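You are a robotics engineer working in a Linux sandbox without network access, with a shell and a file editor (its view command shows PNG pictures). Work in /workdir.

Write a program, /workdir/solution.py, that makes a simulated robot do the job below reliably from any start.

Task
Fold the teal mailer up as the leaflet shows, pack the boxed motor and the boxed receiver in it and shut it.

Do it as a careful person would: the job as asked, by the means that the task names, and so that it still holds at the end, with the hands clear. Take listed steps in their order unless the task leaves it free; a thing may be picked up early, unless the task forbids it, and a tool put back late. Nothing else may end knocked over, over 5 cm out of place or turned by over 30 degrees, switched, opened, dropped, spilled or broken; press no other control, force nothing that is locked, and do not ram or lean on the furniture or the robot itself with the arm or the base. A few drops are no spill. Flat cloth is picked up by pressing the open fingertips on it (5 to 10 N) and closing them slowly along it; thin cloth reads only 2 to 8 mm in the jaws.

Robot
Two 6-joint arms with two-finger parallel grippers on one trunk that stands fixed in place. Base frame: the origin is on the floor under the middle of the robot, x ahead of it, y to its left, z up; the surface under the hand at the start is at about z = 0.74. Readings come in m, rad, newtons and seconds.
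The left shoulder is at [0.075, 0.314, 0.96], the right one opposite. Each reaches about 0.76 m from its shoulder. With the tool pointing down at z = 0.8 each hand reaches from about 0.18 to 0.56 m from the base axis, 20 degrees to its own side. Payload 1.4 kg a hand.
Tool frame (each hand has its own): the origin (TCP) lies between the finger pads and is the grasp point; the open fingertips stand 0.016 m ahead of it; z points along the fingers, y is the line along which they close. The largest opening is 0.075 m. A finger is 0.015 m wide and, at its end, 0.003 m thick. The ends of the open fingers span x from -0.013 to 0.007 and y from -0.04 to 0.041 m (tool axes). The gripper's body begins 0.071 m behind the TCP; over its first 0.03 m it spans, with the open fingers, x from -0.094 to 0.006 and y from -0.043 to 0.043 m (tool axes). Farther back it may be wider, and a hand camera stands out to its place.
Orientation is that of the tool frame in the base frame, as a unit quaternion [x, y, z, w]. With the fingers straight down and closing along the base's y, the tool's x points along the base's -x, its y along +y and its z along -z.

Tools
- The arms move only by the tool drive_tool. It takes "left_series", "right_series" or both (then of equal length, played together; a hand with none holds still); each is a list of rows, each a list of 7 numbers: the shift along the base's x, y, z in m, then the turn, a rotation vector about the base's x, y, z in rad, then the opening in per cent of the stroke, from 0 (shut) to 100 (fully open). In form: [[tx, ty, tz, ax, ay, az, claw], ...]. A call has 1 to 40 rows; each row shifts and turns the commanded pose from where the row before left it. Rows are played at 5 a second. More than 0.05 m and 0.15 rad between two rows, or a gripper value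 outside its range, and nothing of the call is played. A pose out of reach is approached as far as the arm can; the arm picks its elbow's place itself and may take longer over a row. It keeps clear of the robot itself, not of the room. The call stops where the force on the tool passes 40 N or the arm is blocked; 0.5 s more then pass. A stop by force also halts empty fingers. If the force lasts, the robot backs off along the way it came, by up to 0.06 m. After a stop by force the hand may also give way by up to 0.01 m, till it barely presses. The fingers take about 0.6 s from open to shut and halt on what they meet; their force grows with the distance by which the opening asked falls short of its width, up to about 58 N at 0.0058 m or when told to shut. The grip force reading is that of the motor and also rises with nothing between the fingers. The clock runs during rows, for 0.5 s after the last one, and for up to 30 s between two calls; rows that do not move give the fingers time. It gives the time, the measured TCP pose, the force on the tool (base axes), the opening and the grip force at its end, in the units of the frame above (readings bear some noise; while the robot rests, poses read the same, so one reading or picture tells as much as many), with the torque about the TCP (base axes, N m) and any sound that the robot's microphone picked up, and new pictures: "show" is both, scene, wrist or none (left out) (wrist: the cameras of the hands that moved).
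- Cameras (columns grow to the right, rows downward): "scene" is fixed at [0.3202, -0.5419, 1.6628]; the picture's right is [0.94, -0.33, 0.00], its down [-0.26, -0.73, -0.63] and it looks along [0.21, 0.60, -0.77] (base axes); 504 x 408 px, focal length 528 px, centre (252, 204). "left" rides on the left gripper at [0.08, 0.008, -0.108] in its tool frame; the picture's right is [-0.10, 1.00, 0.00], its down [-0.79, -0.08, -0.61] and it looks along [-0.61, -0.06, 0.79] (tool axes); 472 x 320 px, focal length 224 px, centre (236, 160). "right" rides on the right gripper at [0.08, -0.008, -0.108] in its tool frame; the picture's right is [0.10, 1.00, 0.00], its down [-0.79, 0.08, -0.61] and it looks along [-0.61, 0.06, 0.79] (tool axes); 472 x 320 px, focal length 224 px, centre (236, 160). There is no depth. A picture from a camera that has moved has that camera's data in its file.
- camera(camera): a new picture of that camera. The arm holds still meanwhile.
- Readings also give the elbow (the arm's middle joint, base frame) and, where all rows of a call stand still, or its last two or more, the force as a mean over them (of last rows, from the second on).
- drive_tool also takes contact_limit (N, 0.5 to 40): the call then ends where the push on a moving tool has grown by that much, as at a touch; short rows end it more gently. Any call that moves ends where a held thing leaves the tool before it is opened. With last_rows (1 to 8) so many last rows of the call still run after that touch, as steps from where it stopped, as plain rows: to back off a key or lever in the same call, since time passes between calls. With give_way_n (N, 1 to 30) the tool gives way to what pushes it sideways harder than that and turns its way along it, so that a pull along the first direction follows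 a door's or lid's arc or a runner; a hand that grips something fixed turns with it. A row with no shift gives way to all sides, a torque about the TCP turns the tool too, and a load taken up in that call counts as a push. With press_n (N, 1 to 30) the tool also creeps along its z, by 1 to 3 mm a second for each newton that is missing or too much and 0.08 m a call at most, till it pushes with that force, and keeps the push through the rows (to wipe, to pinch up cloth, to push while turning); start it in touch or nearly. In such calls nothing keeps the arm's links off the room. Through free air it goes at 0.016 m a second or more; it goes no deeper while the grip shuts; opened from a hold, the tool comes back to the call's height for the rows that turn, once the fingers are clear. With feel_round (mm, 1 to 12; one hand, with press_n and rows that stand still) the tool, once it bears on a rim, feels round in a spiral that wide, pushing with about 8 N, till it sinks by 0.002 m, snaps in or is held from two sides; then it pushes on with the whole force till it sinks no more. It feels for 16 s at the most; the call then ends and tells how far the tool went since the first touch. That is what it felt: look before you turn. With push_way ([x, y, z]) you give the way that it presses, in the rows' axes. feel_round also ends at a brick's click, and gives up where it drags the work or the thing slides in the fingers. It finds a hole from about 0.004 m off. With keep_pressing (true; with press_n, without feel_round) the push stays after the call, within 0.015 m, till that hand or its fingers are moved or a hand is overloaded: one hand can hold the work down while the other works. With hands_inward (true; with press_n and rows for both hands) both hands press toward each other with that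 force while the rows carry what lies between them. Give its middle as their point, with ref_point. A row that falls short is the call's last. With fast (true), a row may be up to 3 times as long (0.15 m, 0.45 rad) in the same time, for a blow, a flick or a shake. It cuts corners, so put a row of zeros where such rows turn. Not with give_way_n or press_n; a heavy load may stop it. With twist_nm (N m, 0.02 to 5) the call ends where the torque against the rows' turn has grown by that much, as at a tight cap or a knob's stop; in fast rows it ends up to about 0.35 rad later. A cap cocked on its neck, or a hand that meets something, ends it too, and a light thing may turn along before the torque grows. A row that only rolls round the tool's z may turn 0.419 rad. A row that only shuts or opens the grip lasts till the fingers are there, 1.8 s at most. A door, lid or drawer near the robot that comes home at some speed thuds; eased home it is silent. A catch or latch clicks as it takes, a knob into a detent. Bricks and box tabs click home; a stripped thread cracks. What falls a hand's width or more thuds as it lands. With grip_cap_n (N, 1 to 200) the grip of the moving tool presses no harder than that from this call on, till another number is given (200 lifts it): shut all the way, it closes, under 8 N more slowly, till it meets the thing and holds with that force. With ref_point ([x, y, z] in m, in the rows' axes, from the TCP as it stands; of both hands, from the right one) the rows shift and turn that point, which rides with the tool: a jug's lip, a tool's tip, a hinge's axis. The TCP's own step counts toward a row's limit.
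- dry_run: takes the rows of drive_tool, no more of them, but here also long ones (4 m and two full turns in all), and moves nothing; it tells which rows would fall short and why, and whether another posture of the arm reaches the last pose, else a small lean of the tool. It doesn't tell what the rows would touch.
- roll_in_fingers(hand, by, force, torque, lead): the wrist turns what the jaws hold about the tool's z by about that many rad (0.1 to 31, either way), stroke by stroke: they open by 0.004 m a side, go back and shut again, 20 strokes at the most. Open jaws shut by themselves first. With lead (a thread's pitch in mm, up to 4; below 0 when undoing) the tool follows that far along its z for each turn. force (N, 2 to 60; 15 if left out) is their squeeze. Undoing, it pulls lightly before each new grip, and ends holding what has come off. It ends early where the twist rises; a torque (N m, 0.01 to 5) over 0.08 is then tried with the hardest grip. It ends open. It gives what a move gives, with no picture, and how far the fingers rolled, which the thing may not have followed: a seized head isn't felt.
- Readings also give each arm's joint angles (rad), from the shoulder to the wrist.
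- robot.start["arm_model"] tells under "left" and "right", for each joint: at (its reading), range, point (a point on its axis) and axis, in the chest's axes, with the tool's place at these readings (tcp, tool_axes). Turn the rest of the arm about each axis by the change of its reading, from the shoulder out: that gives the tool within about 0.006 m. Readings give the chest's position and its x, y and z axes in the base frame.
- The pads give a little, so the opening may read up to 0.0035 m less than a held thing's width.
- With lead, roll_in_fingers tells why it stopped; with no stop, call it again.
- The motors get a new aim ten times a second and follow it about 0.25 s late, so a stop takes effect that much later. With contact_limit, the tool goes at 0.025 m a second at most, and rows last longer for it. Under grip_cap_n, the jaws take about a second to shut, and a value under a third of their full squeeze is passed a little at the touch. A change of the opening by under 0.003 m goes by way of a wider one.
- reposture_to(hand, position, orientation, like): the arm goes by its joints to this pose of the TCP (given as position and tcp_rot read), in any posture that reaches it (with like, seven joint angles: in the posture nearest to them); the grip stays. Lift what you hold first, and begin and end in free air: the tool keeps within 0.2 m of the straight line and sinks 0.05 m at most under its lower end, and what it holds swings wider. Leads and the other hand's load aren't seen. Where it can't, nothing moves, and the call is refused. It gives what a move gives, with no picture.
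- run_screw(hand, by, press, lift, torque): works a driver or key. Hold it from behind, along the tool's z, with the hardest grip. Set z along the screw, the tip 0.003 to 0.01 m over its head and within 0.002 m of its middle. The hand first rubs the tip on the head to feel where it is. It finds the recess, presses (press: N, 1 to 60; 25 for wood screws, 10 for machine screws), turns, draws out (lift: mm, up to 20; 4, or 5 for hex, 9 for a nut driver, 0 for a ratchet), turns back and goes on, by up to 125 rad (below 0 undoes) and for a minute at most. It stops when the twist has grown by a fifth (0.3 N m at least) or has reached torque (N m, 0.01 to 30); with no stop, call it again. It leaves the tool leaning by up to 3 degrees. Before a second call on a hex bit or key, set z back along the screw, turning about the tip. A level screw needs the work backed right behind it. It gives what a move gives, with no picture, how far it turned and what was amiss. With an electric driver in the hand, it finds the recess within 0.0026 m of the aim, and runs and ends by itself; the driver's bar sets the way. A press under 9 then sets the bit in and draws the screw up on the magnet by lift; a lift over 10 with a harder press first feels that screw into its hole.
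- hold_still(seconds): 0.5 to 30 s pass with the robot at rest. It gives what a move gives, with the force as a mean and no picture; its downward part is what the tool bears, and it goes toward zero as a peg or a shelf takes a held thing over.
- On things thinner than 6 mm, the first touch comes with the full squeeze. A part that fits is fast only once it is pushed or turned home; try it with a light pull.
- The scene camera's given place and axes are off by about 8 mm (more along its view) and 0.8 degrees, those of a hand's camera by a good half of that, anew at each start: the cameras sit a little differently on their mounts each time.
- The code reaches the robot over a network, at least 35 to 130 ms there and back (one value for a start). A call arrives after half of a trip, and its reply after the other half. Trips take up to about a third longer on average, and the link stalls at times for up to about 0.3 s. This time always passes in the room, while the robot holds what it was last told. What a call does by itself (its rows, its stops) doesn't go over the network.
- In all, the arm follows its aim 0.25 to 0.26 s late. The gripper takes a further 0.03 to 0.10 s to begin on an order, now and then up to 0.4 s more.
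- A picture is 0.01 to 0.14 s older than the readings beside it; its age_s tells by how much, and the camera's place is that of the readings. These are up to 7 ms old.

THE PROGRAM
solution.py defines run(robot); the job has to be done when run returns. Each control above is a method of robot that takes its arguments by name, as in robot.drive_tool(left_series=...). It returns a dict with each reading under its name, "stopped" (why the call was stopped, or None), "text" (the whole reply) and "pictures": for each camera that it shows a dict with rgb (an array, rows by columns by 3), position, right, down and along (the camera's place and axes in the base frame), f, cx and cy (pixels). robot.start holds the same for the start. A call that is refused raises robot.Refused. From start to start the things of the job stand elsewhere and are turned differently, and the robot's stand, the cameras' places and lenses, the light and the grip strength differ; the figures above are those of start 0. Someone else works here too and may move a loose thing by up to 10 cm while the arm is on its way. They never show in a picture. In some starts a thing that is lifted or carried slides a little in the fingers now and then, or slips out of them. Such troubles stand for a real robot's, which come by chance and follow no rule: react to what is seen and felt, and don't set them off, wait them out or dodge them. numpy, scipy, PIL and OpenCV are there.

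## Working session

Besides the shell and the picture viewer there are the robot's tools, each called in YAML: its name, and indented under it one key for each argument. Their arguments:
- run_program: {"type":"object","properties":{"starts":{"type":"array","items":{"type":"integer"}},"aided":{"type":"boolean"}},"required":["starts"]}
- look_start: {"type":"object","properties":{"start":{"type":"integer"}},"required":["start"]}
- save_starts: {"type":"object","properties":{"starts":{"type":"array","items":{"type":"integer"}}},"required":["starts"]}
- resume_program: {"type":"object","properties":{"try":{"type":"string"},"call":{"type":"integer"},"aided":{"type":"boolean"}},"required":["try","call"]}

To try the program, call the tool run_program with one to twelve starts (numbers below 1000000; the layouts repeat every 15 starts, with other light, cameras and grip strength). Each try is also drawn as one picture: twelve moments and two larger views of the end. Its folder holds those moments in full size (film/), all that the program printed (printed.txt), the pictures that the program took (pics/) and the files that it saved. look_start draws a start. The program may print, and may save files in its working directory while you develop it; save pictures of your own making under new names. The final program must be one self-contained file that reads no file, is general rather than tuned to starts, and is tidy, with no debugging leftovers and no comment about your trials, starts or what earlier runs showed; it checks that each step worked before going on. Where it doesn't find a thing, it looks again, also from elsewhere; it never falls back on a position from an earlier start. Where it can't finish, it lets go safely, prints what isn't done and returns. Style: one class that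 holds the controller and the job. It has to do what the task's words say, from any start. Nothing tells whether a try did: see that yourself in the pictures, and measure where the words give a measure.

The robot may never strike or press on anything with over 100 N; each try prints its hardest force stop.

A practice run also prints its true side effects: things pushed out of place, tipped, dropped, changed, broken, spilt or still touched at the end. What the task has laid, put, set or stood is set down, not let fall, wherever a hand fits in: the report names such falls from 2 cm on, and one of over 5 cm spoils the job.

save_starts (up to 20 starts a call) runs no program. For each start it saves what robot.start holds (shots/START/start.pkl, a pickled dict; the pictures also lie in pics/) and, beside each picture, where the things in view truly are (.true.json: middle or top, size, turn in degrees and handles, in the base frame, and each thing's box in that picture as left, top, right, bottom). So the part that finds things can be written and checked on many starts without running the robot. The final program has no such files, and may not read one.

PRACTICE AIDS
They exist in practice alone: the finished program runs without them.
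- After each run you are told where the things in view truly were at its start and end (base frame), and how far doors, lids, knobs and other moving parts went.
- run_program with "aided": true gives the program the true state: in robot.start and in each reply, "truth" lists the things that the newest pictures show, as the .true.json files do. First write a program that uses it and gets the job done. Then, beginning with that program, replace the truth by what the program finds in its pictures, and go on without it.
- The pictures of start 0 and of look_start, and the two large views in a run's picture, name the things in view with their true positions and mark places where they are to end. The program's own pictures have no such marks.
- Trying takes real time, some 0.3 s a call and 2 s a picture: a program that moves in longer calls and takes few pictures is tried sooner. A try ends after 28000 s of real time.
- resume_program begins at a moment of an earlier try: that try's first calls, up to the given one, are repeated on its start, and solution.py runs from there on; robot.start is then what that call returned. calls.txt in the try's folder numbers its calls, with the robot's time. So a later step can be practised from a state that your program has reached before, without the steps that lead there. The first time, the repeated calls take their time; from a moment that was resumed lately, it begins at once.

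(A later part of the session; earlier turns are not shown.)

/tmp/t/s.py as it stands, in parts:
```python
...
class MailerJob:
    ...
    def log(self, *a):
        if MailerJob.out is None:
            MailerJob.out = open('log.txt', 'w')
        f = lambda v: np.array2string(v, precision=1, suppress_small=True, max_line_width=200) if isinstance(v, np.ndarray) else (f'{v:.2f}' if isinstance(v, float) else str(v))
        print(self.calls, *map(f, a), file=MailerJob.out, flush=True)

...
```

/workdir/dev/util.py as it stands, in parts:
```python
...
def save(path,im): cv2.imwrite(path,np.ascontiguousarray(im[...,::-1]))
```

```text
truly, at the end (base frame, m): teal mailer right wall top middle [0.419, -0.087, 0.799], turned to 87.0 degrees (shut 90.0, open 0.0); teal mailer left wall top middle [0.405, 0.073, 0.799], turned to 88.5 degrees (shut 90.0, open 0.0); teal mailer right lid wing middle [0.421, -0.078, 0.778], turned to 90.6 degrees (shut 90.0, open 0.0); teal mailer right outer wall middle [0.419, -0.09, 0.77], turned to 89.5 degrees (shut 90.0, open 0.0); teal mailer right inner wall middle [0.419, -0.083, 0.771], turned to 92.3 degrees (shut 90.0, open 0.0); teal mailer left lid wing middle [0.408, 0.064, 0.778], turned to 91.8 degrees (shut 90.0, open 0.0); teal mailer left outer wall middle [0.404, 0.076, 0.77], turned to 89.5 degrees (shut 90.0, open 0.0); teal mailer left inner wall middle [0.405, 0.069, 0.771], turned to 90.7 degrees (shut 90.0, open 0.0); teal mailer lid middle [0.414, -0.007, 0.799], turned to 90.8 degrees (shut 90.0, open 0.0); teal mailer back wall middle [0.457, -0.003, 0.77], turned to 89.1 degrees (shut 90.0, open 0.0); teal mailer tuck flap middle [0.371, -0.011, 0.774], turned to 88.8 degrees (shut 90.0, open 0.0); teal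 mailer front wall middle [0.368, -0.011, 0.77], turned to 91.3 degrees (shut 90.0, open 0.0); leaflet middle [0.746, -0.054, 0.873], turned -85.0 degrees; guard post middle [0.34, -0.415, 0.784], turned -90.0 degrees; guard ring middle [0.484, -0.467, 0.748], turned 0.0 degrees; guard post middle [0.34, -0.46, 0.784], turned -90.0 degrees
truly, parts that move: teal mailer lid turns from 90 (shut) to 0 (open) degrees: -0 at the start, -40.1 to 103.1 on the way, 90.8 at the end; teal mailer left front ear turns from 90 (shut) to 0 (open) degrees: -0 at the start, -7.6 to 154.1 on the way, 89.4 at the end; teal mailer back wall turns from 90 (shut) to 0 (open) degrees: -0 at the start, -0 to 98.8 on the way, 89.1 at the end; teal mailer tuck flap turns from 90 (shut) to 0 (open) degrees: -0 at the start, -3.3 to 106.7 on the way, 88.8 at the end; teal mailer left lid wing turns from 90 (shut) to 0 (open) degrees: 0 at the start, 0 to 153.9 on the way, 91.8 at the end; teal mailer front wall turns from 90 (shut) to 0 (open) degrees: 0 at the start, 0 to 138.5 on the way, 91.3 at the end; teal mailer left back ear turns from 90 (shut) to 0 (open) degrees: 0 at the start, 0 to 143.9 on the way, 89.3 at the end; teal mailer right lid wing turns from 90 (shut) to 0 (open) degrees: 0 at the start, 0 to 152.8 on the way, 90.6 at the end
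The mailer is folded, packed and shut.

start 324: the program ran to its end; ended at 986 s after 460 calls; force stops 0; side effects: none; picture: runs/124_start324/film.png
truly, at the start (base frame, m): teal mailer middle [0.472, -0.129, 0.741], turned -139.0 degrees; boxed motor middle [0.514, 0.189, 0.75], turned 75.0 degrees; teal mailer inside top [0.475, -0.132, 0.743], turned -139.0 degrees; boxed receiver middle [0.397, -0.391, 0.748], turned 28.0 degrees; pink drone battery middle [0.42, 0.42, 0.753], turned -93.0 degrees; stubby aerial middle [0.418, 0.51, 0.761], turned -90.0 degrees; teal mailer right front ear middle [0.351, -0.141, 0.741], turned to -0.0 degrees (shut 90.0, open 0.0); purple thumb nut middle [0.418, 0.563, 0.748], turned -90.0 degrees; teal mailer right inner wall middle [0.341, -0.244, 0.741], turned to -0.0 degrees (shut 90.0, open 0.0); teal mailer right wall top middle [0.364, -0.224, 0.741], turned to -0.0 degrees (shut 90.0, open 0.0); teal mailer right outer wall middle [0.388, -0.203, 0.741], turned to -0.0 degrees (shut 90.0, open 0.0); yellow push-on propeller middle [0.548, 0.408, 0.748], turned -39.0 degrees; teal mailer front wall middle [0.424, -0.074, 0.741], turned to 0.0 degrees (shut 90.0, open 0.0); teal mailer right back ear middle [0.445, -0.248, 0.741], turned to 0.0 degrees (shut 90.0, open 0.0); red push-on propeller middle [0.548, 0.533, 0.748], turned -70.0 degrees; teal mailer back wall middle [0.52, -0.183, 0.741], turned to -0.0 degrees (shut 90.0, open 0.0)
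truly, at the end (base frame, m): teal mailer right wall top middle [0.416, -0.083, 0.799], turned to 85.3 degrees (shut 90.0, open 0.0); teal mailer left wall top middle [0.391, 0.075, 0.799], turned to 85.3 degrees (shut 90.0, open 0.0); teal mailer right outer wall middle [0.416, -0.087, 0.77], turned to 89.5 degrees (shut 90.0, open 0.0); teal mailer right inner wall middle [0.415, -0.08, 0.771], turned to 94.0 degrees (shut 90.0, open 0.0); teal mailer left lid wing middle [0.396, 0.067, 0.776], turned to 92.1 degrees (shut 90.0, open 0.0); teal mailer left outer wall middle [0.39, 0.078, 0.77], turned to 89.5 degrees (shut 90.0, open 0.0); teal mailer left inner wall middle [0.392, 0.071, 0.771], turned to 93.9 degrees (shut 90.0, open 0.0); teal mailer lid middle [0.406, -0.004, 0.797], turned to 93.2 degrees (shut 90.0, open 0.0); teal mailer back wall middle [0.448, 0.003, 0.77], turned to 89.2 degrees (shut 90.0, open 0.0); teal mailer front wall middle [0.36, -0.011, 0.77], turned to 91.3 degrees (shut 90.0, open 0.0); pink drone battery middle [0.42, 0.42, 0.753], turned -93.0 degrees; guard post middle [0.49, -0.515, 0.784], turned -90.0 degrees; stubby aerial middle [0.418, 0.51, 0.761], turned -90.0 degrees; leaflet middle [0.906, -0.143, 0.873], turned -92.0 degrees
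truly, parts that move: teal mailer right front ear turns from 90 (shut) to 0 (open) degrees: -0 at the start, -5.8 to 163.1 on the way, 89.4 at the end; teal mailer right inner wall turns from 90 (shut) to 0 (open) degrees: -0 at the start, -0 to 110.3 on the way, 94 at the end; teal mailer right wall top turns from 90 (shut) to 0 (open) degrees: -0 at the start, -0 to 90.8 on the way, 85.3 at the end; teal mailer right outer wall turns from 90 (shut) to 0 (open) degrees: -0 at the start, -0.1 to 90.4 on the way, 89.5 at the end; teal mailer front wall turns from 90 (shut) to 0 (open) degrees: 0 at the start, 0 to 137.5 on the way, 91.3 at the end; teal mailer right back ear turns from 90 (shut) to 0 (open) degrees: 0 at the start, 0 to 142 on the way, 89.3 at the end; teal mailer back wall turns from 90 (shut) to 0 (open) degrees: -0 at the start, -0 to 98.9 on the way, 89.2 at the end; teal mailer right lid wing turns from 90 (shut) to 0 (open) degrees: 0 at the start, 0 to 151.6 on the way, 90.3 at the end
The mailer is folded, packed and shut.
```

save_starts:
  starts: [315,321]

```text
shots/315: start.pkl, pics/000_scene.true.json, pics/000_right.true.json, pics/000_left.true.json
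shots/321: start.pkl, pics/000_scene.true.json, pics/000_right.true.json, pics/000_left.true.json
```

```bash
cd /workdir; nproc; uptime; cat dev/replay.py | head -50; mkdir -p /tmp/t; cd src; OUT=/tmp/t/dev.py ./mk.py; cd ..; cmp solution.py dev/final_124.py; for s in 315 321; do grep -n -iE "click|stopped" runs/124_start$s/calls.txt | cut -c1-150 | head; done; sed -n '250,253p' runs/124_start321/calls.txt | cut -c1-300
```

```text
2
 19:25:07 up  6:52,  0 users,  load average: 0.08, 0.20, 0.24
#!/usr/bin/env python3
"replay.py RUN_startS [last_call]: run the dev build (/tmp/t/dev.py) on the pictures of an unaided try; output in /tmp/t/rp"
import os,sys,glob,json,pickle,inspect,numpy as np
from PIL import Image
from scipy.spatial.transform import Rotation
d='/workdir/runs/'+sys.argv[1];S=sys.argv[1].split('start')[1];last=int(sys.argv[2]) if len(sys.argv)>2 else 9999
G={};exec(compile(open('/tmp/t/dev.py').read(),'/tmp/t/dev.py','exec'),G);MJ=G['MailerJob']
out='/tmp/t/rp'+S;os.makedirs(out,exist_ok=True);os.chdir(out)
kinds=[l.split()[3] for l in open(d+'/calls.txt') if l[0].isdigit()]
pics=[p for p in sorted(glob.glob(d+'/pics/*.png')) if '/000_' not in p]
it=iter(pics);pic_of={i:next(it) for i,k in enumerate(kinds) if k=='camera'}
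class Done(BaseException):pass
class Rb:
    class Refused(Exception):pass
    start=pickle.load(open(f'/workdir/shots/{S}/start.pkl','rb'));n=0;held={}
    def step(s,kind):
        if s.n>=min(len(kinds),last) or kinds[s.n]!=kind:
            print('out of step at',s.n+1,kind,[f.function for f in inspect.stack()[2:6]]);raise Done
        s.n+=1
    def reading(s):
        r=dict(s.start,stopped=None,text='');fr={f.function:f.frame for f in inspect.stack(0)}
        for side,arm in job.arms.items():
            tip=job.chain(arm,arm.wanted)[0];k=s.n
            while k<len(kinds) and kinds[k]=='camera':
                if arm.name in pic_of[k]: tip=job.given_camera(json.load(open(pic_of[k][:-3]+'json')))@np.linalg.inv(arm.mount)
                k+=1
            tcp=tip@G['TCP'];r[arm.name+'_position']=tcp[:3,3]/1e3;r[arm.name+'_tcp_rot']=Rotation.from_matrix(tcp[:3,:3]).as_quat()
            r[arm.name+'_joint angles']=np.insert(arm.wanted,2,0)
            if arm.opening>1: s.held[side]=0
            elif 'pick_box' in fr and fr['pick_box'].f_locals['side']==side: s.held[side]=fr['pick_box'].f_locals['grip'].width-1
            elif 'raise_front_wall' in fr and side==1 or 'take_tuck' in fr and side==-1: s.held[side]=2
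            r[arm.name+'_gripper_width']=max(arm.opening,s.held.get(side,0))/1e3
        return r
    def drive_tool(s,**k): s.step('drive_tool');return s.reading()
    def reposture_to(s,**k): s.step('reposture_to');return s.reading()
    def hold_still(s,**k): s.step('hold_still')
    def camera(s,camera):
        s.step('camera');p=pic_of[s.n-1]
        if camera not in p: print('other camera at',s.n);raise Done
        return {'pictures':{camera:dict(json.load(open(p[:-3]+'json')),rgb=np.array(Image.open(p).convert('RGB')))}}
MJ.peek=lambda s,*a:''
job=MJ(Rb())
try: job.run()
except Done: pass
250 520.2 s camera
251 520.2 s camera
252 527.6 s drive_tool
253 530.1 s drive_tool
```

View /workdir/runs/124_start315/film.png

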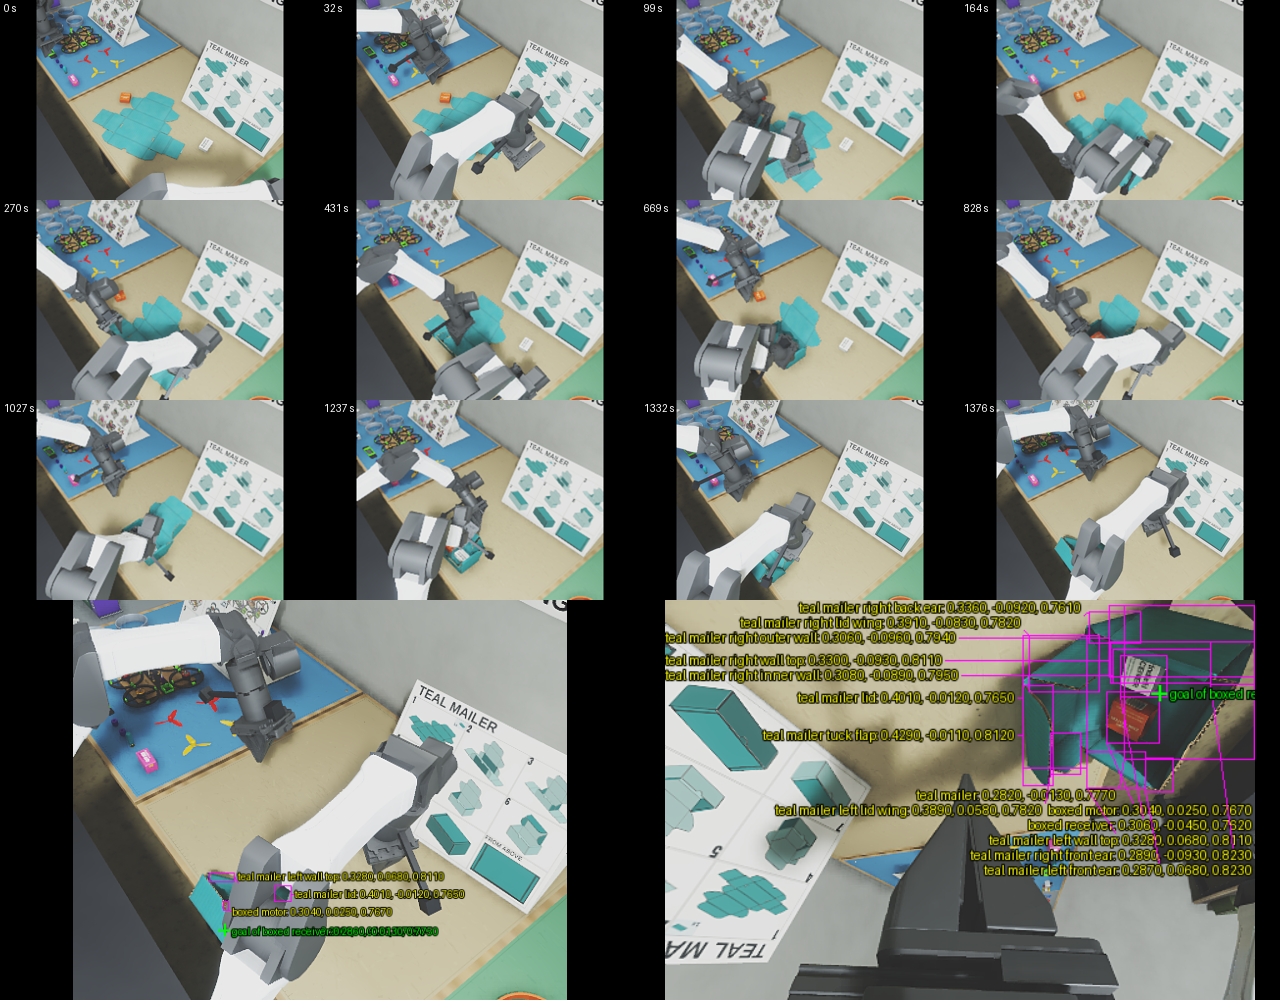

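```bash
cd /workdir; python3 - <<'E'
import itertools
for s in (315,321,320):
    L=[l.split() for l in open(f'runs/124_start{s}/calls.txt') if l[0].isdigit()]
    out=[]
    for k,g in itertools.groupby(L,key=lambda l:l[3]):
        g=list(g)
        if float(g[0][1])>400 and float(g[0][1])<1150: out.append(f"{k[0]}{len(g)}"+(f"@{g[0][0]}/{float(g[0][1]):.0f}s" if k[0]!='d' else ''))
    print(s,' '.join(out))
E
ls runs/124_start315/pics | grep png | tr '\n' ' '; echo; ls runs/124_start321/pics | grep png | tr '\n' ' '; sed -n '/def square_up/,$p' src/8_lid.py | head -40; python3 dev/stat.py 122 123 | cut -c1-200
```

```text
315 c2@211/400s d11 c2@224/432s d2 c2@228/439s d11 c2@241/471s d2 c2@245/482s d5 c1@252/496s d2 h1@255/509s d2 c1@258/513s d30 c1@289/581s d2 h1@292/593s d6 c2@299/606s d4 c1@305/614s d14 c1@320/650s d2 h1@323/663s d7 c2@331/676s d1 c1@334/679s d1 c1@336/681s d9 c1@346/698s d2 c3@349/704s d1 c1@353/706s d1 c1@355/708s d4 c1@360/718s d7 c1@368/730s d2 c2@371/736s d1 c1@374/738s d1 c1@376/740s d4 c1@381/751s d7 c1@389/764s d2 c2@392/768s d3 c1@397/776s d3 h1@401/797s d2 c1@404/801s d3 h1@408/818s d2 c1@411/822s d5 c2@417/833s d3 c1@422/841s d3 h1@426/860s d2 c1@429/864s d5 c2@435/874s d3 c1@440/883s d3 h1@444/904s d2 c1@447/908s d3 h1@451/926s d2 c1@454/930s d5 c2@460/942s d3 c1@465/953s d3 h1@469/972s d2 c1@472/976s d3 h1@476/993s d2 c1@479/997s d3 h1@483/1015s d2 c1@486/1019s d5 c2@492/1031s d3 c1@497/1040s d3 h1@501/1059s d2 c1@504/1063s d5 c2@510/1075s d2 c1@514/1082s d10 r2@525/1102s d1 c2@528/1106s d1 c3@531/1114s d2 c1@536/1122s d5
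321 c2@204/411s d2 c2@208/418s d5 c1@215/431s d2 h1@218/444s d2 c1@221/448s d17 r2@239/488s d1 c2@242/491s d5 c3@249/520s d5 c1@257/540s d1 c1@259/542s d1 c1@261/544s d2 h1@264/558s d2 c1@267/563s d52 c1@320/669s d55 c2@376/787s d1 c3@379/796s d9 c2@391/826s d5 c1@398/838s d1 c1@400/840s d12 c1@413/872s d56 c2@470/988s d8 r2@480/1000s
320 c2@205/409s d2 c2@209/421s d11 c2@222/453s d2 c2@226/460s d5 c1@233/473s d2 h1@236/485s d2 c1@239/490s d12 c1@252/522s d2 h1@255/534s d6 c2@262/548s d4 c1@268/556s d12 c1@281/587s d2 h1@284/600s d7 c2@292/613s d1 c1@295/616s d1 c1@297/618s d4 c1@302/628s d7 c1@310/640s d2 c2@313/645s d1 c1@316/648s d1 c1@318/650s d4 c1@323/661s d7 c1@331/674s d2 c2@334/678s d3 c1@339/686s d3 h1@343/707s d2 c1@346/711s d5 c2@352/723s d3 c1@357/731s d3 h1@361/752s d2 c1@364/756s d5 c2@370/767s d2 c1@374/773s d3 h1@378/802s d6 c2@385/817s d3 c1@390/826s d3 h1@394/846s d6 c2@401/858s d2 c1@405/865s d14 h1@420/899s d4 c2@425/908s d2 h1@429/933s d3 c2@433/940s
000_left.png 000_right.png 000_scene.png 002_scene.png 003_right.png 004_left.png 006_right.png 007_left.png 010_right.png 011_left.png 013_right.png 014_left.png 017_right.png 018_left.png 020_right.png 021_left.png 022_scene.png 024_scene.png 025_right.png 026_left.png 028_scene.png 029_right.png 030_left.png 032_scene.png 033_right.png 034_left.png 036_scene.png 037_right.png 038_left.png 040_left.png 043_left.png 057_left.png 059_right.png 062_scene.png 063_right.png 064_left.png 090_right.png 091_left.png 093_right.png 094_left.png 097_right.png 098_left.png 100_right.png 101_left.png 103_right.png 105_left.png 107_right.png 108_left.png 110_right.png 111_left.png 112_scene.png 117_right.png 124_right.png 130_right.png 138_right.png 150_right.png 165_right.png 166_left.png 177_right.png 178_left.png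 190_right.png 191_left.png 204_right.png 213_right.png 218_right.png 219_left.png 232_left.png 240_left.png 245_right.png 246_left.png 260_right.png 261_left.png 264_right.png 265_left.png 278_left.png 279_right.png 283_right.png 284_left.png 290_right.png 297_right.png 330_right.png 341_right.png 342_left.png 347_left.png 363_left.png 375_right.png 376_left.png 378_left.png 380_left.png 390_left.png 393_scene.png 394_right.png 395_left.png 397_left.png 399_left.png 404_right.png 412_left.png 415_right.png 416_left.png 418_right.png 420_right.png 426_left.png 434_right.png 437_right.png 438_left.png 442_right.png 450_right.png 457_right.png 464_right.png 465_left.png 469_right.png 476_right.png 483_right.png 484_left.png 488_left.png 495_left.png 503_left.png 509_right.png 510_left.png 514_left.png 522_left.png 529_left.png 536_left.png 543_right.png 544_left.png 548_left.png 555_left.png 561_right.png 562_left.png 566_left.png 580_right.png 581_left.png 583_right.png 584_left.png 585_scene.png 588_left.png 601_right.png 602_left.png 607_left.png 618_right.png 619_left.png 622_right.png 644_right.png 645_left.png 647_right.png 648_left.png 649_scene.png 651_right.png 652_left.png 653_scene.png 655_right.png 656_left.png 657_scene.png 659_right.png 660_left.png 661_scene.png 673_right.png 674_left.png 676_right.png 677_left.png 678_scene.png 680_right.png 681_left.png 682_scene.png 684_right.png 685_left.png 686_scene.png 688_right.png 689_left.png 690_scene.png 
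000_left.png 000_right.png 000_scene.png 002_scene.png 003_right.png 004_left.png 006_right.png 007_left.png 009_right.png 010_left.png 013_right.png 014_left.png 016_right.png 017_left.png 020_right.png 021_left.png 022_scene.png 024_scene.png 025_right.png 026_left.png 028_scene.png 029_right.png 030_left.png 032_left.png 035_right.png 037_scene.png 038_right.png 039_left.png 059_right.png 060_left.png 062_right.png 063_left.png 066_right.png 067_left.png 069_right.png 070_left.png 072_right.png 074_left.png 076_right.png 077_left.png 080_right.png 081_left.png 082_scene.png 087_right.png 094_right.png 108_right.png 124_right.png 125_left.png 137_right.png 138_left.png 151_right.png 152_left.png 165_right.png 174_right.png 179_right.png 180_left.png 193_left.png 201_left.png 206_right.png 207_left.png 221_right.png 222_left.png 225_right.png 226_left.png 240_left.png 241_right.png 244_right.png 245_left.png 252_right.png 258_right.png 281_right.png 282_left.png 289_right.png 290_left.png 291_scene.png 297_right.png 299_right.png 301_right.png 308_right.png 364_right.png 423_right.png 424_left.png 427_right.png 428_left.png 429_scene.png 439_right.png 440_left.png 446_right.png 449_right.png 462_right.png 522_right.png 523_left.png     def square_up(self):
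        """Squeeze the front and back walls upright; their ears stick in the side walls and keep them so."""
        def pads(front, back, force=0, gap=0):
            self.expect('front', front, 3)
            self.expect('back', back, 3)
            return {RIGHT: self.against(RIGHT, 'front', (-20, -90), attitude(50, 25, 75, -12), force * Z, gap),
                    LEFT: self.against(LEFT, 'back', (17, 94), attitude(50, 90, 0, 5), force * Z, gap)}

        def go(pace, *steps):
            self.move({side: [step[side] for step in steps] for side in HANDS}, pace)

        front, back = (min(self.angle(name), 80) for name in ('front', 'back'))
        near = pads(front, back, gap=12)
        above = {RIGHT: self.shifted(RIGHT, near[RIGHT], (30, 5, 60)),
                 LEFT: self.shifted(LEFT, near[LEFT], (60, 5, 70))}
        go(35, above, near)
        go(3, pads(front, back, gap=4), pads(front, back, .5), pads(92, 92, 6.5))
        self.log('squeezed', self.peek(RIGHT, LEFT))  #D
        self.wait(15)
        go(3, pads(90, 90, 3), pads(90, 90), pads(90, 88, gap=18))
        go(35, above)
        self.set_lid(90, 85)
        self.inspect()
122/139 .CC wrap b ? t 74 12 88 57 | f b | steer 0 max 0 go | end ? ? ? 83 84
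122/142 CC wrap b ? t 73 12 93 54 | f 81 b 80 | steer 11 max 6 go 81 79 103 | end 91 89 93 87 87
122/143 C.. wrap b ? t 75 12 93 54 | f 81 b 80 | steer 11 max 6 go 81 80 102 | end 91 89 93 88 89
122/144 CC wrap b ? t 75 12 89 56 | f 79 b 78 | steer 11 max 3 go 79 78 101 | end 91 89 89 84 85
122/145 C....C wrap b ? t 74 12 91 60 | f 81 b 80 | steer 11 max 7 go 81 80 103 | end 91 89 93 87 88
122/146 C.C wrap b ? t 75 12 89 60 | f 79 b 79 | steer 11 max 3 go 79 78 104 | end 91 89 93 85 86
122/147 .CC wrap b ? t 68 12 89 50 | f 79 b 78 | steer 11 max 6 go 79 78 102 | end 91 89 90 83 84
122/210 .CC wrap b ? t 75 12 89 61 | f 78 b 78 | steer 0 max 0 go | end ? ? -16 83 85
122/211 C.C wrap b ? t 75 12 91 56 | f 80 b 80 | steer 11 max 5 go 80 80 101 | end 91 89 92 87 88
122/212 C.C wrap b ? t 75 12 91 59 | f 80 b 79 | steer 11 max 5 go 80 79 103 | end 91 89 93 87 86
123/139 ..CC wrap b ? t 73 12 91 56 | f 81 b 79 | steer 11 max 5 go 81 79 102 | end 91 89 92 85 86
123/148 .C.C wrap b ? t 73 12 92 57 | f 81 b 81 | steer 12 max 9 go 81 81 98 | end 91 89 90 88 89
123/149 .C.C wrap b ? t 74 11 90 56 | f 81 b 79 | steer 11 max 5 go 81 79 103 | end 91 89 93 85 87
123/151 .C.C wrap b ? t 73 12 90 59 | f 80 b 80 | steer 11 max 5 go 80 79 103 | end 91 89 93 87 87
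123/152 CC wrap b ? t 71 12 90 59 | f 79 b 79 | steer 11 max 7 go 80 79 97 | end 91 89 86 84 85
123/153 C.....................C wrap b ? t 75 12 86 63 | f 76 b ? | steer 41 max 19 go 76 75 28 76 76 38 76 76 74 | end ? ? 63 79 80
123/154 .CC wrap b ? t 75 11 90 58 | f 81 b 80 | steer 11 max 4 go 81 79 103 | end 91 89 93 87 88
123/210 CC wrap b ? t 73 12 90 58 | f 79 b 79 | steer 11 max 6 go 80 79 99 | end 91 89 89 86 87
```

View /workdir/runs/124_start321/film.png

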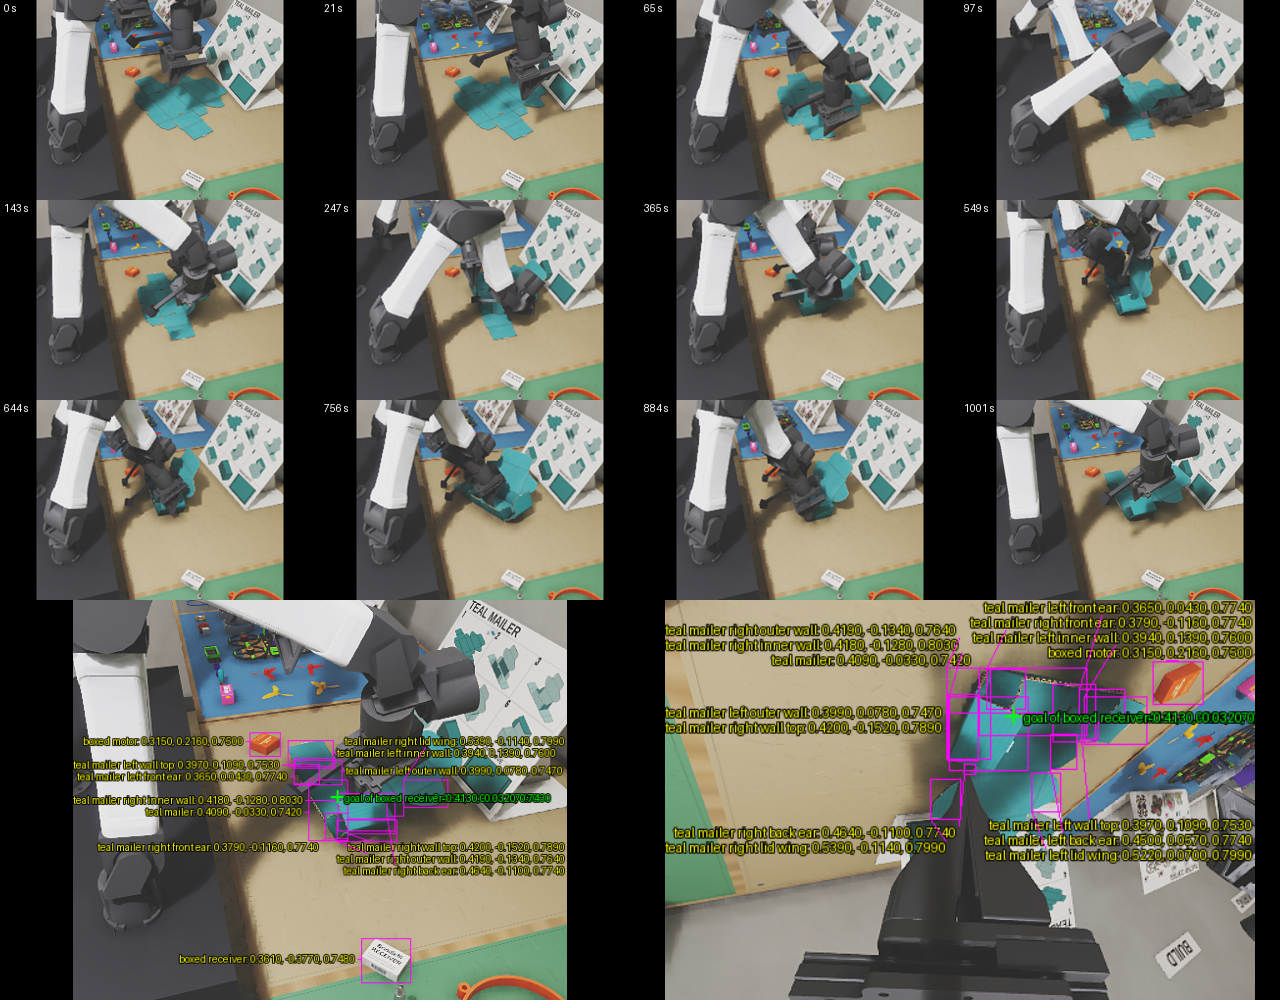

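```bash
cd /workdir; sed -n '/    def move(/,/    def travel(/p' src/1_arm.py | head -110; sed -n '/def resume_aim/,/^$/p' src/*.py; for r in 121_start141 120_start205; do grep -B3 -A2 "40 N" runs/$r/log.txt | cut -c1-230; done; python3 - <<'E'
from PIL import Image
p='/workdir/runs/124_start315/pics/'
n=['297_right','330_right','341_right','375_right','415_right','437_right','464_right','483_right','509_right']
im=Image.new('RGB',(472*3,320*3))
for i,k in enumerate(n): im.paste(Image.open(p+k+'.png'),(472*(i%3),320*(i//3)))
im.save('/tmp/t/m315.png')
E
```

```text
    def move(self, paths, pace=35, **options):
        """Take one or both hands through waypoints at `pace` mm a row."""
        plans = {side: self.plan(self.arms[side], path, pace) for side, path in paths.items()}
        count = max(len(rows) for rows, _ in plans.values())
        series = {}
        for side, (rows, after) in plans.items():
            rows += [[0] * 6 + rows[-1][6:]] * (count - len(rows))
            series[after.name + '_series'] = np.array(rows, float).tolist()
            vars(self.arms[side]).update(vars(after))
        for first in range(0, count, 40):
            try:
                self.reading = self.robot.drive_tool(
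                    **{name: rows[first:first + 40] for name, rows in series.items()}, **options)
            except self.robot.Refused as refusal:
                for side in paths:
                    self.resume_aim(side)
                raise Failed('the robot refused a move') from refusal
            self.calls += 1  #D
            for arm in self.arms.values():
                self.read_arm(arm)
            self.trace(paths)  #D
            self.clicked |= 'click' in self.reading['text']
            stopped = self.reading['stopped'] or ''
            if stopped or 'approached as far' in self.reading['text']:
                holding = {side: [SimpleNamespace(pose=arm.goal, opening=arm.opening, push=arm.force)]
                           for side, arm in self.arms.items() if arm.force.any()}
                for side in HANDS if stopped else paths:
                    self.start_afresh(self.arms[side])
                row = re.search(r'row (\d+)', self.reading['text'])
                if 'left the tool' not in stopped or not row:
                    raise Failed('an arm was stopped on its way')
                # Card that slips between the fingers ends a call too; the rest of the way still holds.
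                done = first + int(row[1])
                rest = {side: path[self.arms[side].bound_for[:done][-1]:] for side, path in paths.items()}
                return self.move({**holding, **rest}, pace)

    def travel(self, paths):
    def resume_aim(self, side):
        """Tell the robot outright to aim at where a free hand is."""
        arm = self.arms[side]
        tcp = arm.read @ TCP
        with suppress(self.robot.Refused):
            self.calls += 1  #D
            self.reading = self.robot.reposture_to(
                hand=arm.name, position=(tcp[:3, 3] / 1e3).tolist(), like=self.reading[arm.name + '_joint angles'],
                orientation=Rotation.from_matrix(tcp[:3, :3]).as_quat().tolist())
            self.start_afresh(arm)
            self.read_arm(arm)

275 (90, 75, 10) [0.409, -0.011, 0.742] -89.0 front=81.8 back=81.5 Rfe=89.2 Rbe=89.2 Ro=89.4 Rt=90.0 Ri=90.5 Lfe=96.0 Lbe=95.7 Lo=91.1 Lt=82.9 Li=10.6
277 (88, 90, 60) [0.409, -0.011, 0.742] -89.0 front=81.8 back=81.5 Rfe=89.2 Rbe=89.2 Ro=89.4 Rt=89.9 Ri=90.5 Lfe=93.3 Lbe=92.8 Lo=90.2 Lt=89.6 Li=65.2
282 stroked 4 4 10 [82.  -8.7 13.1] 9.50 False [0.411, -0.013, 0.741] -90.0 front=81.8 back=81.4 Rfe=89.2 Rbe=89.2 Ro=89.4 Rt=89.7 Ri=90.8 Lfe=90.0 Lbe=90.0 Lo=90.4 Lt=72.7 Li=107.5
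283   l [83.3 -9.4  6.5] e [  4.9 -11.4  -6.6] F [0.4 0.9 1.5] w18 stopped in row 5 (left hand): the force on the tool passed its limit at 40 N (the readings are from after the stop); the commanded pose is now the measured one GAP
283 TROUBLE lock the left wall an arm was stopped on its way 
296 LOOK [1, -1] 0.75/410 [414.5   3.1] -87.8 d [2.5 3.2] front=81 back=83 lid=-23 Rfe=90(89) Rbe=90(89) Ro=90(89) Rt=90(89) Ri=90(91) Lfe=92~8(89) Lbe=83~8(89) Lo=90(90) Lt=92~6(74) Li=60~8(104)
361 stroked 4 9 19 [ 82.6 -13.6   0.8] 41.60 False [0.426, -0.014, 0.741] -86.0 front=82.6 back=91.9 Rfe=89.0 Ro=88.5 Rt=0.9 Ri=135.6 Lfe=91.5 Lbe=76.6 Lo=7.9 Lt=0.9 Li=1.0
364 open [0.427, -0.014, 0.744] -86.0 front=81.4 back=91.7 Rfe=89.1 Ro=89.2 Rt=-4.8 Ri=140.8 Lfe=91.5 Lbe=77.4 Lo=9.1 Lt=0.9 Li=1.0
367 LOOK [1] 0.41/160 [438.7 -65.5] -49.1 d [ 21.  -68.3] front=106~6(82) back=90(90) lid=-20 tuck=-3 Rfe=93~4(87) Rbe=84~3 Ro=49(82) Rt=48~4(6) Ri=64~4(119) Lfe=96(92) Lbe=84~4(38) Lo=32(5)
368   r [195.9 -15.9 107. ] e [50.4 -7.9  1.5] F [-24.   20.8   6. ] w58 stopped in row 2 (left hand): the force on the tool passed its limit at 40 N (the readings are from after the stop); the commanded pose is now the measured o
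368 TROUBLE lock the right wall an arm was stopped on its way 
381 fallen? 80.44 0.21 97.10 0.22
```

View /tmp/t/m315.png

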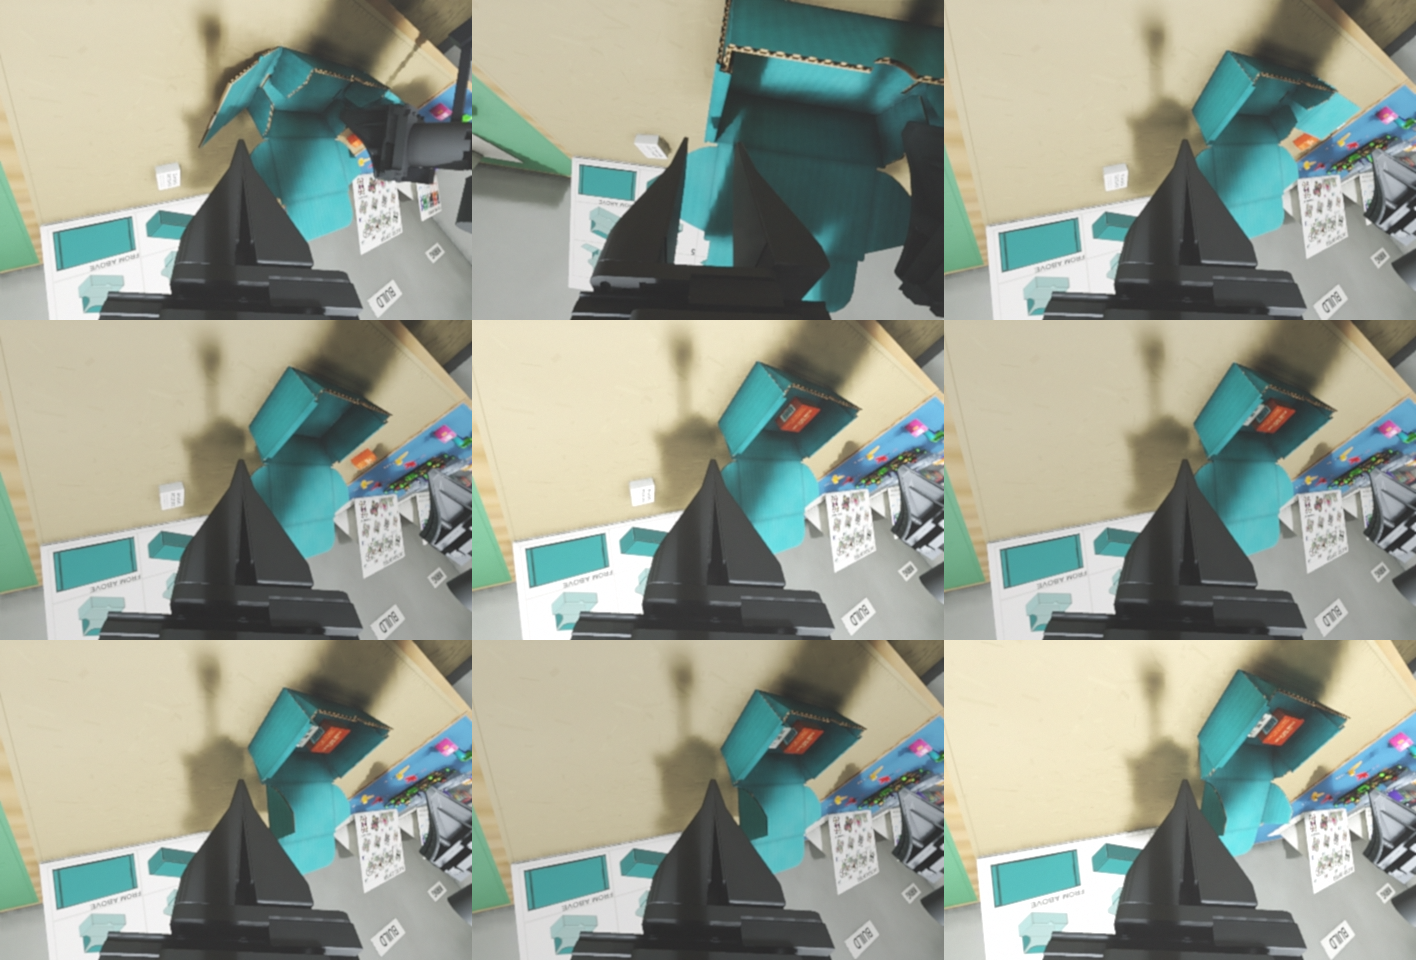

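```bash
cd /workdir; python3 - <<'E'
import glob,re
for d in sorted(glob.glob('runs/12[23]_*/log.txt')):
    L=open(d).read().splitlines();o=[]
    idx=[i for i,l in enumerate(L) if re.match(r'\d+ pressed',l)]
    for k,i in zip(('Rt','Lt'),idx):
        g=lambda l:(re.findall(k+r'=([-\d.]+)',l) or ['?'])[0]
        op=[l for l in L[:i] if re.match(r'\d+ open',l)][-1]
        af=[l for l in L[i+1:] if 'LOOK' not in l and k+'=' in l][:1]
        o+= [k,g(op),g(L[i]),g(af[0]) if af else '?']
    print(d[5:-8],*o)
E
ls runs/123_start153; grep -E "^ *(29[0-9]|45[0-2]) " runs/123_start153/trace.txt | cut -c1-120; cat src/9*.py | head -70
```

```text
122_start139 Rt 80.1 83.1 84.4 Lt 79.1 83.2 84.6
122_start142 Rt 83.2 91.4 91.2 Lt 83.7 86.5 87.2
122_start143 Rt 82.1 89.4 90.6 Lt 79.1 90.2 90.1
122_start144 Rt 79.1 85.6 86.8 Lt 80.9 85.5 85.8
122_start145 Rt 83.1 89.2 89.5 Lt 79.6 88.2 88.6
122_start146 Rt 81.0 87.4 87.7 Lt 79.8 86.3 87.0
122_start147 Rt 80.7 84.4 85.6 Lt 80.2 85.0 85.4
122_start210 Rt 81.0 85.7 85.8 Lt 80.6 85.1 85.5
122_start211 Rt 80.5 90.0 90.0 Lt 83.1 89.2 88.8
122_start212 Rt 82.2 89.6 89.9 Lt 82.4 86.4 86.6
123_start139 Rt 81.2 88.7 88.7 Lt 80.6 87.1 87.3
123_start148 Rt 81.7 91.0 91.1 Lt 79.8 90.6 90.4
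123_start149 Rt 81.3 89.3 89.4 Lt 83.4 88.0 88.2
123_start151 Rt 82.5 88.8 89.3 Lt 83.7 88.0 88.2
123_start152 Rt 81.2 87.7 88.0 Lt 81.5 85.7 86.1
123_start153 Rt 79.6 80.6 81.8 Lt 78.7 80.4 81.3
123_start154 Rt 79.6 88.7 89.3 Lt 80.2 88.8 88.8
123_start210 Rt 82.0 87.9 88.4 Lt 81.2 87.3 87.7
box_028_motor.pkl
box_047_receiver.pkl
box_499_receiver.pkl
calls.txt
film
film.png
log.txt
look_109.pkl
look_116.pkl
look_121.pkl
look_128.pkl
look_138.pkl
look_152.pkl
look_167.pkl
look_179.pkl
look_190.pkl
look_197.pkl
look_203.pkl
look_214.pkl
look_221.pkl
look_227.pkl
look_241.pkl
look_245.pkl
look_259.pkl
look_263.pkl
look_269.pkl
look_275.pkl
look_292.pkl
look_304.pkl
look_309.pkl
look_334.pkl
look_339.pkl
look_408.pkl
look_448.pkl
look_461.pkl
look_470.pkl
look_482.pkl
look_491.pkl
look_503.pkl
look_507.pkl
look_516.pkl
look_525.pkl
look_532.pkl
look_536.pkl
look_540.pkl
look_549.pkl
look_556.pkl
look_560.pkl
look_569.pkl
look_576.pkl
look_579.pkl
look_596.pkl
look_600.pkl
look_616.pkl
look_620.pkl
look_636.pkl
look_639.pkl
look_680.pkl
look_691.pkl
look_694.pkl
look_727.pkl
look_730.pkl
look_768.pkl
mark_back.pkl
mark_cleared.pkl
mark_left.pkl
mark_right.pkl
mark_s1.pkl
mark_s2.pkl
mark_s3.pkl
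mark_s4.pkl
mark_s5.pkl
mark_s6.pkl
mark_s7.pkl
mark_wings.pkl
pics
printed.txt
room.png
solution.py
v109_r.jpg
v116_r.jpg
v121_r.jpg
v128_r.jpg
v138_r.jpg
v152_l.jpg
v152_r.jpg
v167_l.jpg
v167_r.jpg
v179_l.jpg
v179_r.jpg
v190_r.jpg
v197_r.jpg
v203_l.jpg
v203_r.jpg
v214_l.jpg
v221_l.jpg
v227_l.jpg
v227_r.jpg
v241_l.jpg
v241_r.jpg
v245_l.jpg
v245_r.jpg
v259_l.jpg
v259_r.jpg
v263_l.jpg
v263_r.jpg
v269_r.jpg
v275_r.jpg
v292_r.jpg
v304_l.jpg
v304_r.jpg
v309_l.jpg
v334_l.jpg
v334_r.jpg
v339_l.jpg
v408_l.jpg
v448_l.jpg
v461_l.jpg
v461_r.jpg
v470_r.jpg
v482_l.jpg
v482_r.jpg
v491_l.jpg
v503_l.jpg
v503_r.jpg
v507_r.jpg
v516_r.jpg
v525_r.jpg
v532_l.jpg
v532_r.jpg
v536_l.jpg
v536_r.jpg
v536_s.jpg
v540_r.jpg
v549_r.jpg
v556_l.jpg
v556_r.jpg
v560_l.jpg
v569_l.jpg
v576_l.jpg
v576_r.jpg
v579_l.jpg
v596_l.jpg
v596_r.jpg
v600_l.jpg
v616_l.jpg
v616_r.jpg
v620_l.jpg
v636_l.jpg
v636_r.jpg
v639_r.jpg
v680_l.jpg
v680_r.jpg
v691_l.jpg
v691_r.jpg
v694_r.jpg
v727_l.jpg
v727_r.jpg
v730_r.jpg
v768_l.jpg
v768_r.jpg

def run(robot):
    MailerJob(robot).run()
grep: runs/123_start153/trace.txt: No such file or directory
```

```bash
cd /workdir; grep -n -A22 "def mark" src/*.py | cut -c1-170; grep -n -iE "resume|STOP|pickle.load" src/*.py | grep -v "resume_aim\|stopped" | cut -c1-200; cat src/mk.py; sed -n '/def start_afresh/,/^$/p' src/*.py; grep -n -A12 "def trace" src/*.py | cut -c1-200; grep MARK runs/123_start153/log.txt runs/123_start148/log.txt
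```

```text
src/dev.py:49:    def mark(self, name):
src/dev.py-50-        import pickle
src/dev.py-51-        d = {k: v for k, v in vars(self).items() if k not in ('robot', 'reading', 'panel_map', 'edge_points', 'edge_normals', 'edge_owners', 'edge_is_cut')}
src/dev.py-52-        pickle.dump(d, open(f'mark_{name}.pkl', 'wb'))
src/dev.py-53-        self.log('MARK', name, 't=%.0f' % self.reading['time_s'])
src/dev.py-54-
src/dev.py-55-    def overlay(self, view, state, name):
src/dev.py-56-        im = cv2.resize(np.uint8(255 * (view.rgb / 255) ** .8), None, fx=2, fy=2, interpolation=cv2.INTER_CUBIC)
src/dev.py-57-        if hasattr(view, 'hits') and len(view.hits) == len(view.edges.points):
src/dev.py-58-            for p, h in zip(self.visible_edges(view, state).pixels if 0 else view.edges.pixels, view.hits):
src/dev.py-59-                cv2.circle(im, tuple(np.int32((p * 2 + .5) * 8)), 8, (255, 255, 0) if h else (255, 0, 0), -1, shift=3)
src/dev.py-60-        cv2.drawContours(im, cv2.findContours(cv2.resize(view.hidden, None, fx=2, fy=2), cv2.RETR_LIST, cv2.CHAIN_APPROX_SIMPLE)[0], -1, (120, 120, 255))
src/dev.py-61-        cv2.imwrite(name, im[..., ::-1])
src/dev.py-62-
src/dev.py-63-    def save_look(self, views, spread, true):
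src/dev.py-64-        import pickle
src/dev.py-65-        vs = [dict(vars(v), rgb=np.uint8(v.rgb), teal=None, tint=None, evidence=None) for v in views]
src/dev.py-66-        pickle.dump((vs, self.state.copy(), spread, true), open(f'look_{self.calls:03d}.pkl', 'wb'))
src/dev.py-67-
src/dev.py-68-    def report(self, views, fit, true):
src/dev.py-69-        d = (fit.state[:2] - self.state[:2])
src/dev.py-70-        a = np.degrees(fit.state[3:]); sd = np.degrees(np.sqrt(np.diag(fit.spread)[3:]))
src/dev.py-71-        txt = ' '.join(f"{self.short(p)}={v:.0f}" + (f"~{s:.0f}" if s > 2.5 else '') + (f"({true[p]:.0f})" if p in true else '') for p, v, s in zip(PANELS[1
src/1_arm.py:243:        """After a stop the robot aims at where the hand is."""
src/8_lid.py:89:        def backstop(gap, force=0):
src/8_lid.py:107:        way_in = [self.shifted(-side, backstop(0), shift) for shift in ((130, 10, 70), (70, 35, 45), (0, 22, 0))]
src/8_lid.py:109:        self.move({-side: [backstop(2)]}, 4)
src/8_lid.py:124:            self.steer({side: lead_in, -side: [backstop(0, 1.3)] * len(lead_in)}, 5, 18, 13, 8.5)
src/8_run.py:201:                print(f'Stopped: {reason}. Not done:', '; '.join(name for name, _ in steps[number:]))
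src/dev.py:46:            ex = [l[:260].replace("out of reach, approached as far as the arm can","OOR") for l in self.reading['text'].split('\n') if not l.startswith(('left_', 'right_', 'left joints',
src/mk.py:17:    job=MailerJob.__new__(MailerJob);vars(job).update(pickle.loads(zlib.decompress(base64.b64decode({base64.b64encode(zlib.compress(raw))!r}))))
src/mk.py:23:        print('resume',d[9:],pickle.loads(raw)['calls'])
#!/usr/bin/env python3
"""mk.py final | mk.py [exp.py] [RUN mark]"""
import sys,glob,base64,zlib,os,pickle
os.chdir('/workdir/src');a=sys.argv[1:]
parts=sorted(glob.glob('[0-8]*_*.py'));body='\n'.join(open(p).read().strip('\n')+'\n' for p in parts)+'\n'
if a==['final']:
    s=''.join(l for l in (body+open('9_tail.py').read()).splitlines(True) if not l.rstrip().endswith('#D'))
else:
    s=body+open('dev.py').read()
    if a and a[0].endswith('.py'): s+='\n'+open('x/lib.py').read()+open('x/'+a.pop(0)).read()
    else: s+='\ndef exp(job): job.run()\n'
    if a:
        d=glob.glob(f'/workdir/runs/{a[0]}*')[0];raw=open(f'{d}/mark_{a[1]}.pkl','rb').read()
        s+=f'''
def run(robot):
    import pickle,zlib,base64
    job=MailerJob.__new__(MailerJob);vars(job).update(pickle.loads(zlib.decompress(base64.b64decode({base64.b64encode(zlib.compress(raw))!r}))))
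    job.robot,job.reading=robot,robot.start;job.build_blank();job.hand_corners=np.vstack(job.hand_shape(STROKE))
    for arm in job.arms.values(): arm.limits[2]=ELBOW_RANGE
    for arm in job.arms.values(): job.read_arm(arm)
    exp(job)
'''
        print('resume',d[9:],pickle.loads(raw)['calls'])
    else: s+='\ndef run(robot):\n    exp(MailerJob(robot))\n'
compile(s,'solution.py','exec')
open(os.environ.get('OUT','/workdir/solution.py'),'w').write(s)
    def start_afresh(self, arm):
        """After a stop the robot aims at where the hand is."""
        arm.aim, arm.wanted, arm.goal = arm.read, arm.joints, self.true_pose(arm, arm.joints)
        arm.way, arm.force = np.zeros(6), np.zeros(3)

src/dev.py:37:    def trace(self, paths):
src/dev.py-38-        M = self.mailer()
src/dev.py-39-        if getattr(self, 'leaned', 0) > .03:
src/dev.py-40-            self.log('LEAN', list(paths), np.degrees(self.leaned))
src/dev.py-41-        self.leaned = 0
src/dev.py-42-        for side in paths if self.verbose or self.reading['stopped'] or 'heard' in self.reading['text'] or 'approached' in self.reading['text'] else ():
src/dev.py-43-            arm = self.arms[side]
src/dev.py-44-            mirror = np.array([side, 1, 1])
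src/dev.py-45-            err = (self.true_pose(arm, arm.joints)[:3, 3] - arm.goal[:3, 3]) @ M[:3, :3] * mirror
src/dev.py-46-            ex = [l[:260].replace("out of reach, approached as far as the arm can","OOR") for l in self.reading['text'].split('\n') if not l.startswith(('left_', 'right_', 'left joints',
src/dev.py-47-            self.log(' ', arm.name[0], self.tip(side), 'e', err, 'F', self.felt(side) @ M[:3, :3] * mirror, 'w%.0f' % arm.width, *ex, *(['GAP %.0f' % self.gap()] if self.gap() < 35 else 
src/dev.py-48-
src/dev.py-49-    def mark(self, name):
runs/123_start153/log.txt:62 MARK cleared t=78
runs/123_start153/log.txt:105 MARK s1 t=122
runs/123_start153/log.txt:152 MARK back t=220
runs/123_start153/log.txt:179 MARK s2 t=287
runs/123_start153/log.txt:227 MARK s3 t=423
runs/123_start153/log.txt:263 MARK s4 t=509
runs/123_start153/log.txt:304 MARK right t=601
runs/123_start153/log.txt:461 MARK left t=876
runs/123_start153/log.txt:461 MARK s5 t=876
runs/123_start153/log.txt:503 MARK s6 t=942
runs/123_start153/log.txt:576 MARK wings t=1104
runs/123_start153/log.txt:636 MARK s7 t=1256
runs/123_start148/log.txt:63 MARK cleared t=86
runs/123_start148/log.txt:196 MARK s1 t=229
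runs/123_start148/log.txt:231 MARK back t=304
runs/123_start148/log.txt:258 MARK s2 t=369
runs/123_start148/log.txt:306 MARK s3 t=502
runs/123_start148/log.txt:342 MARK s4 t=578
runs/123_start148/log.txt:397 MARK right t=691
runs/123_start148/log.txt:435 MARK left t=762
runs/123_start148/log.txt:435 MARK s5 t=762
runs/123_start148/log.txt:477 MARK s6 t=823
runs/123_start148/log.txt:526 MARK wings t=932
runs/123_start148/log.txt:565 MARK s7 t=1024
runs/123_start148/log.txt:604 MARK s8 t=1075
runs/123_start148/log.txt:614 MARK s9 t=1107
```

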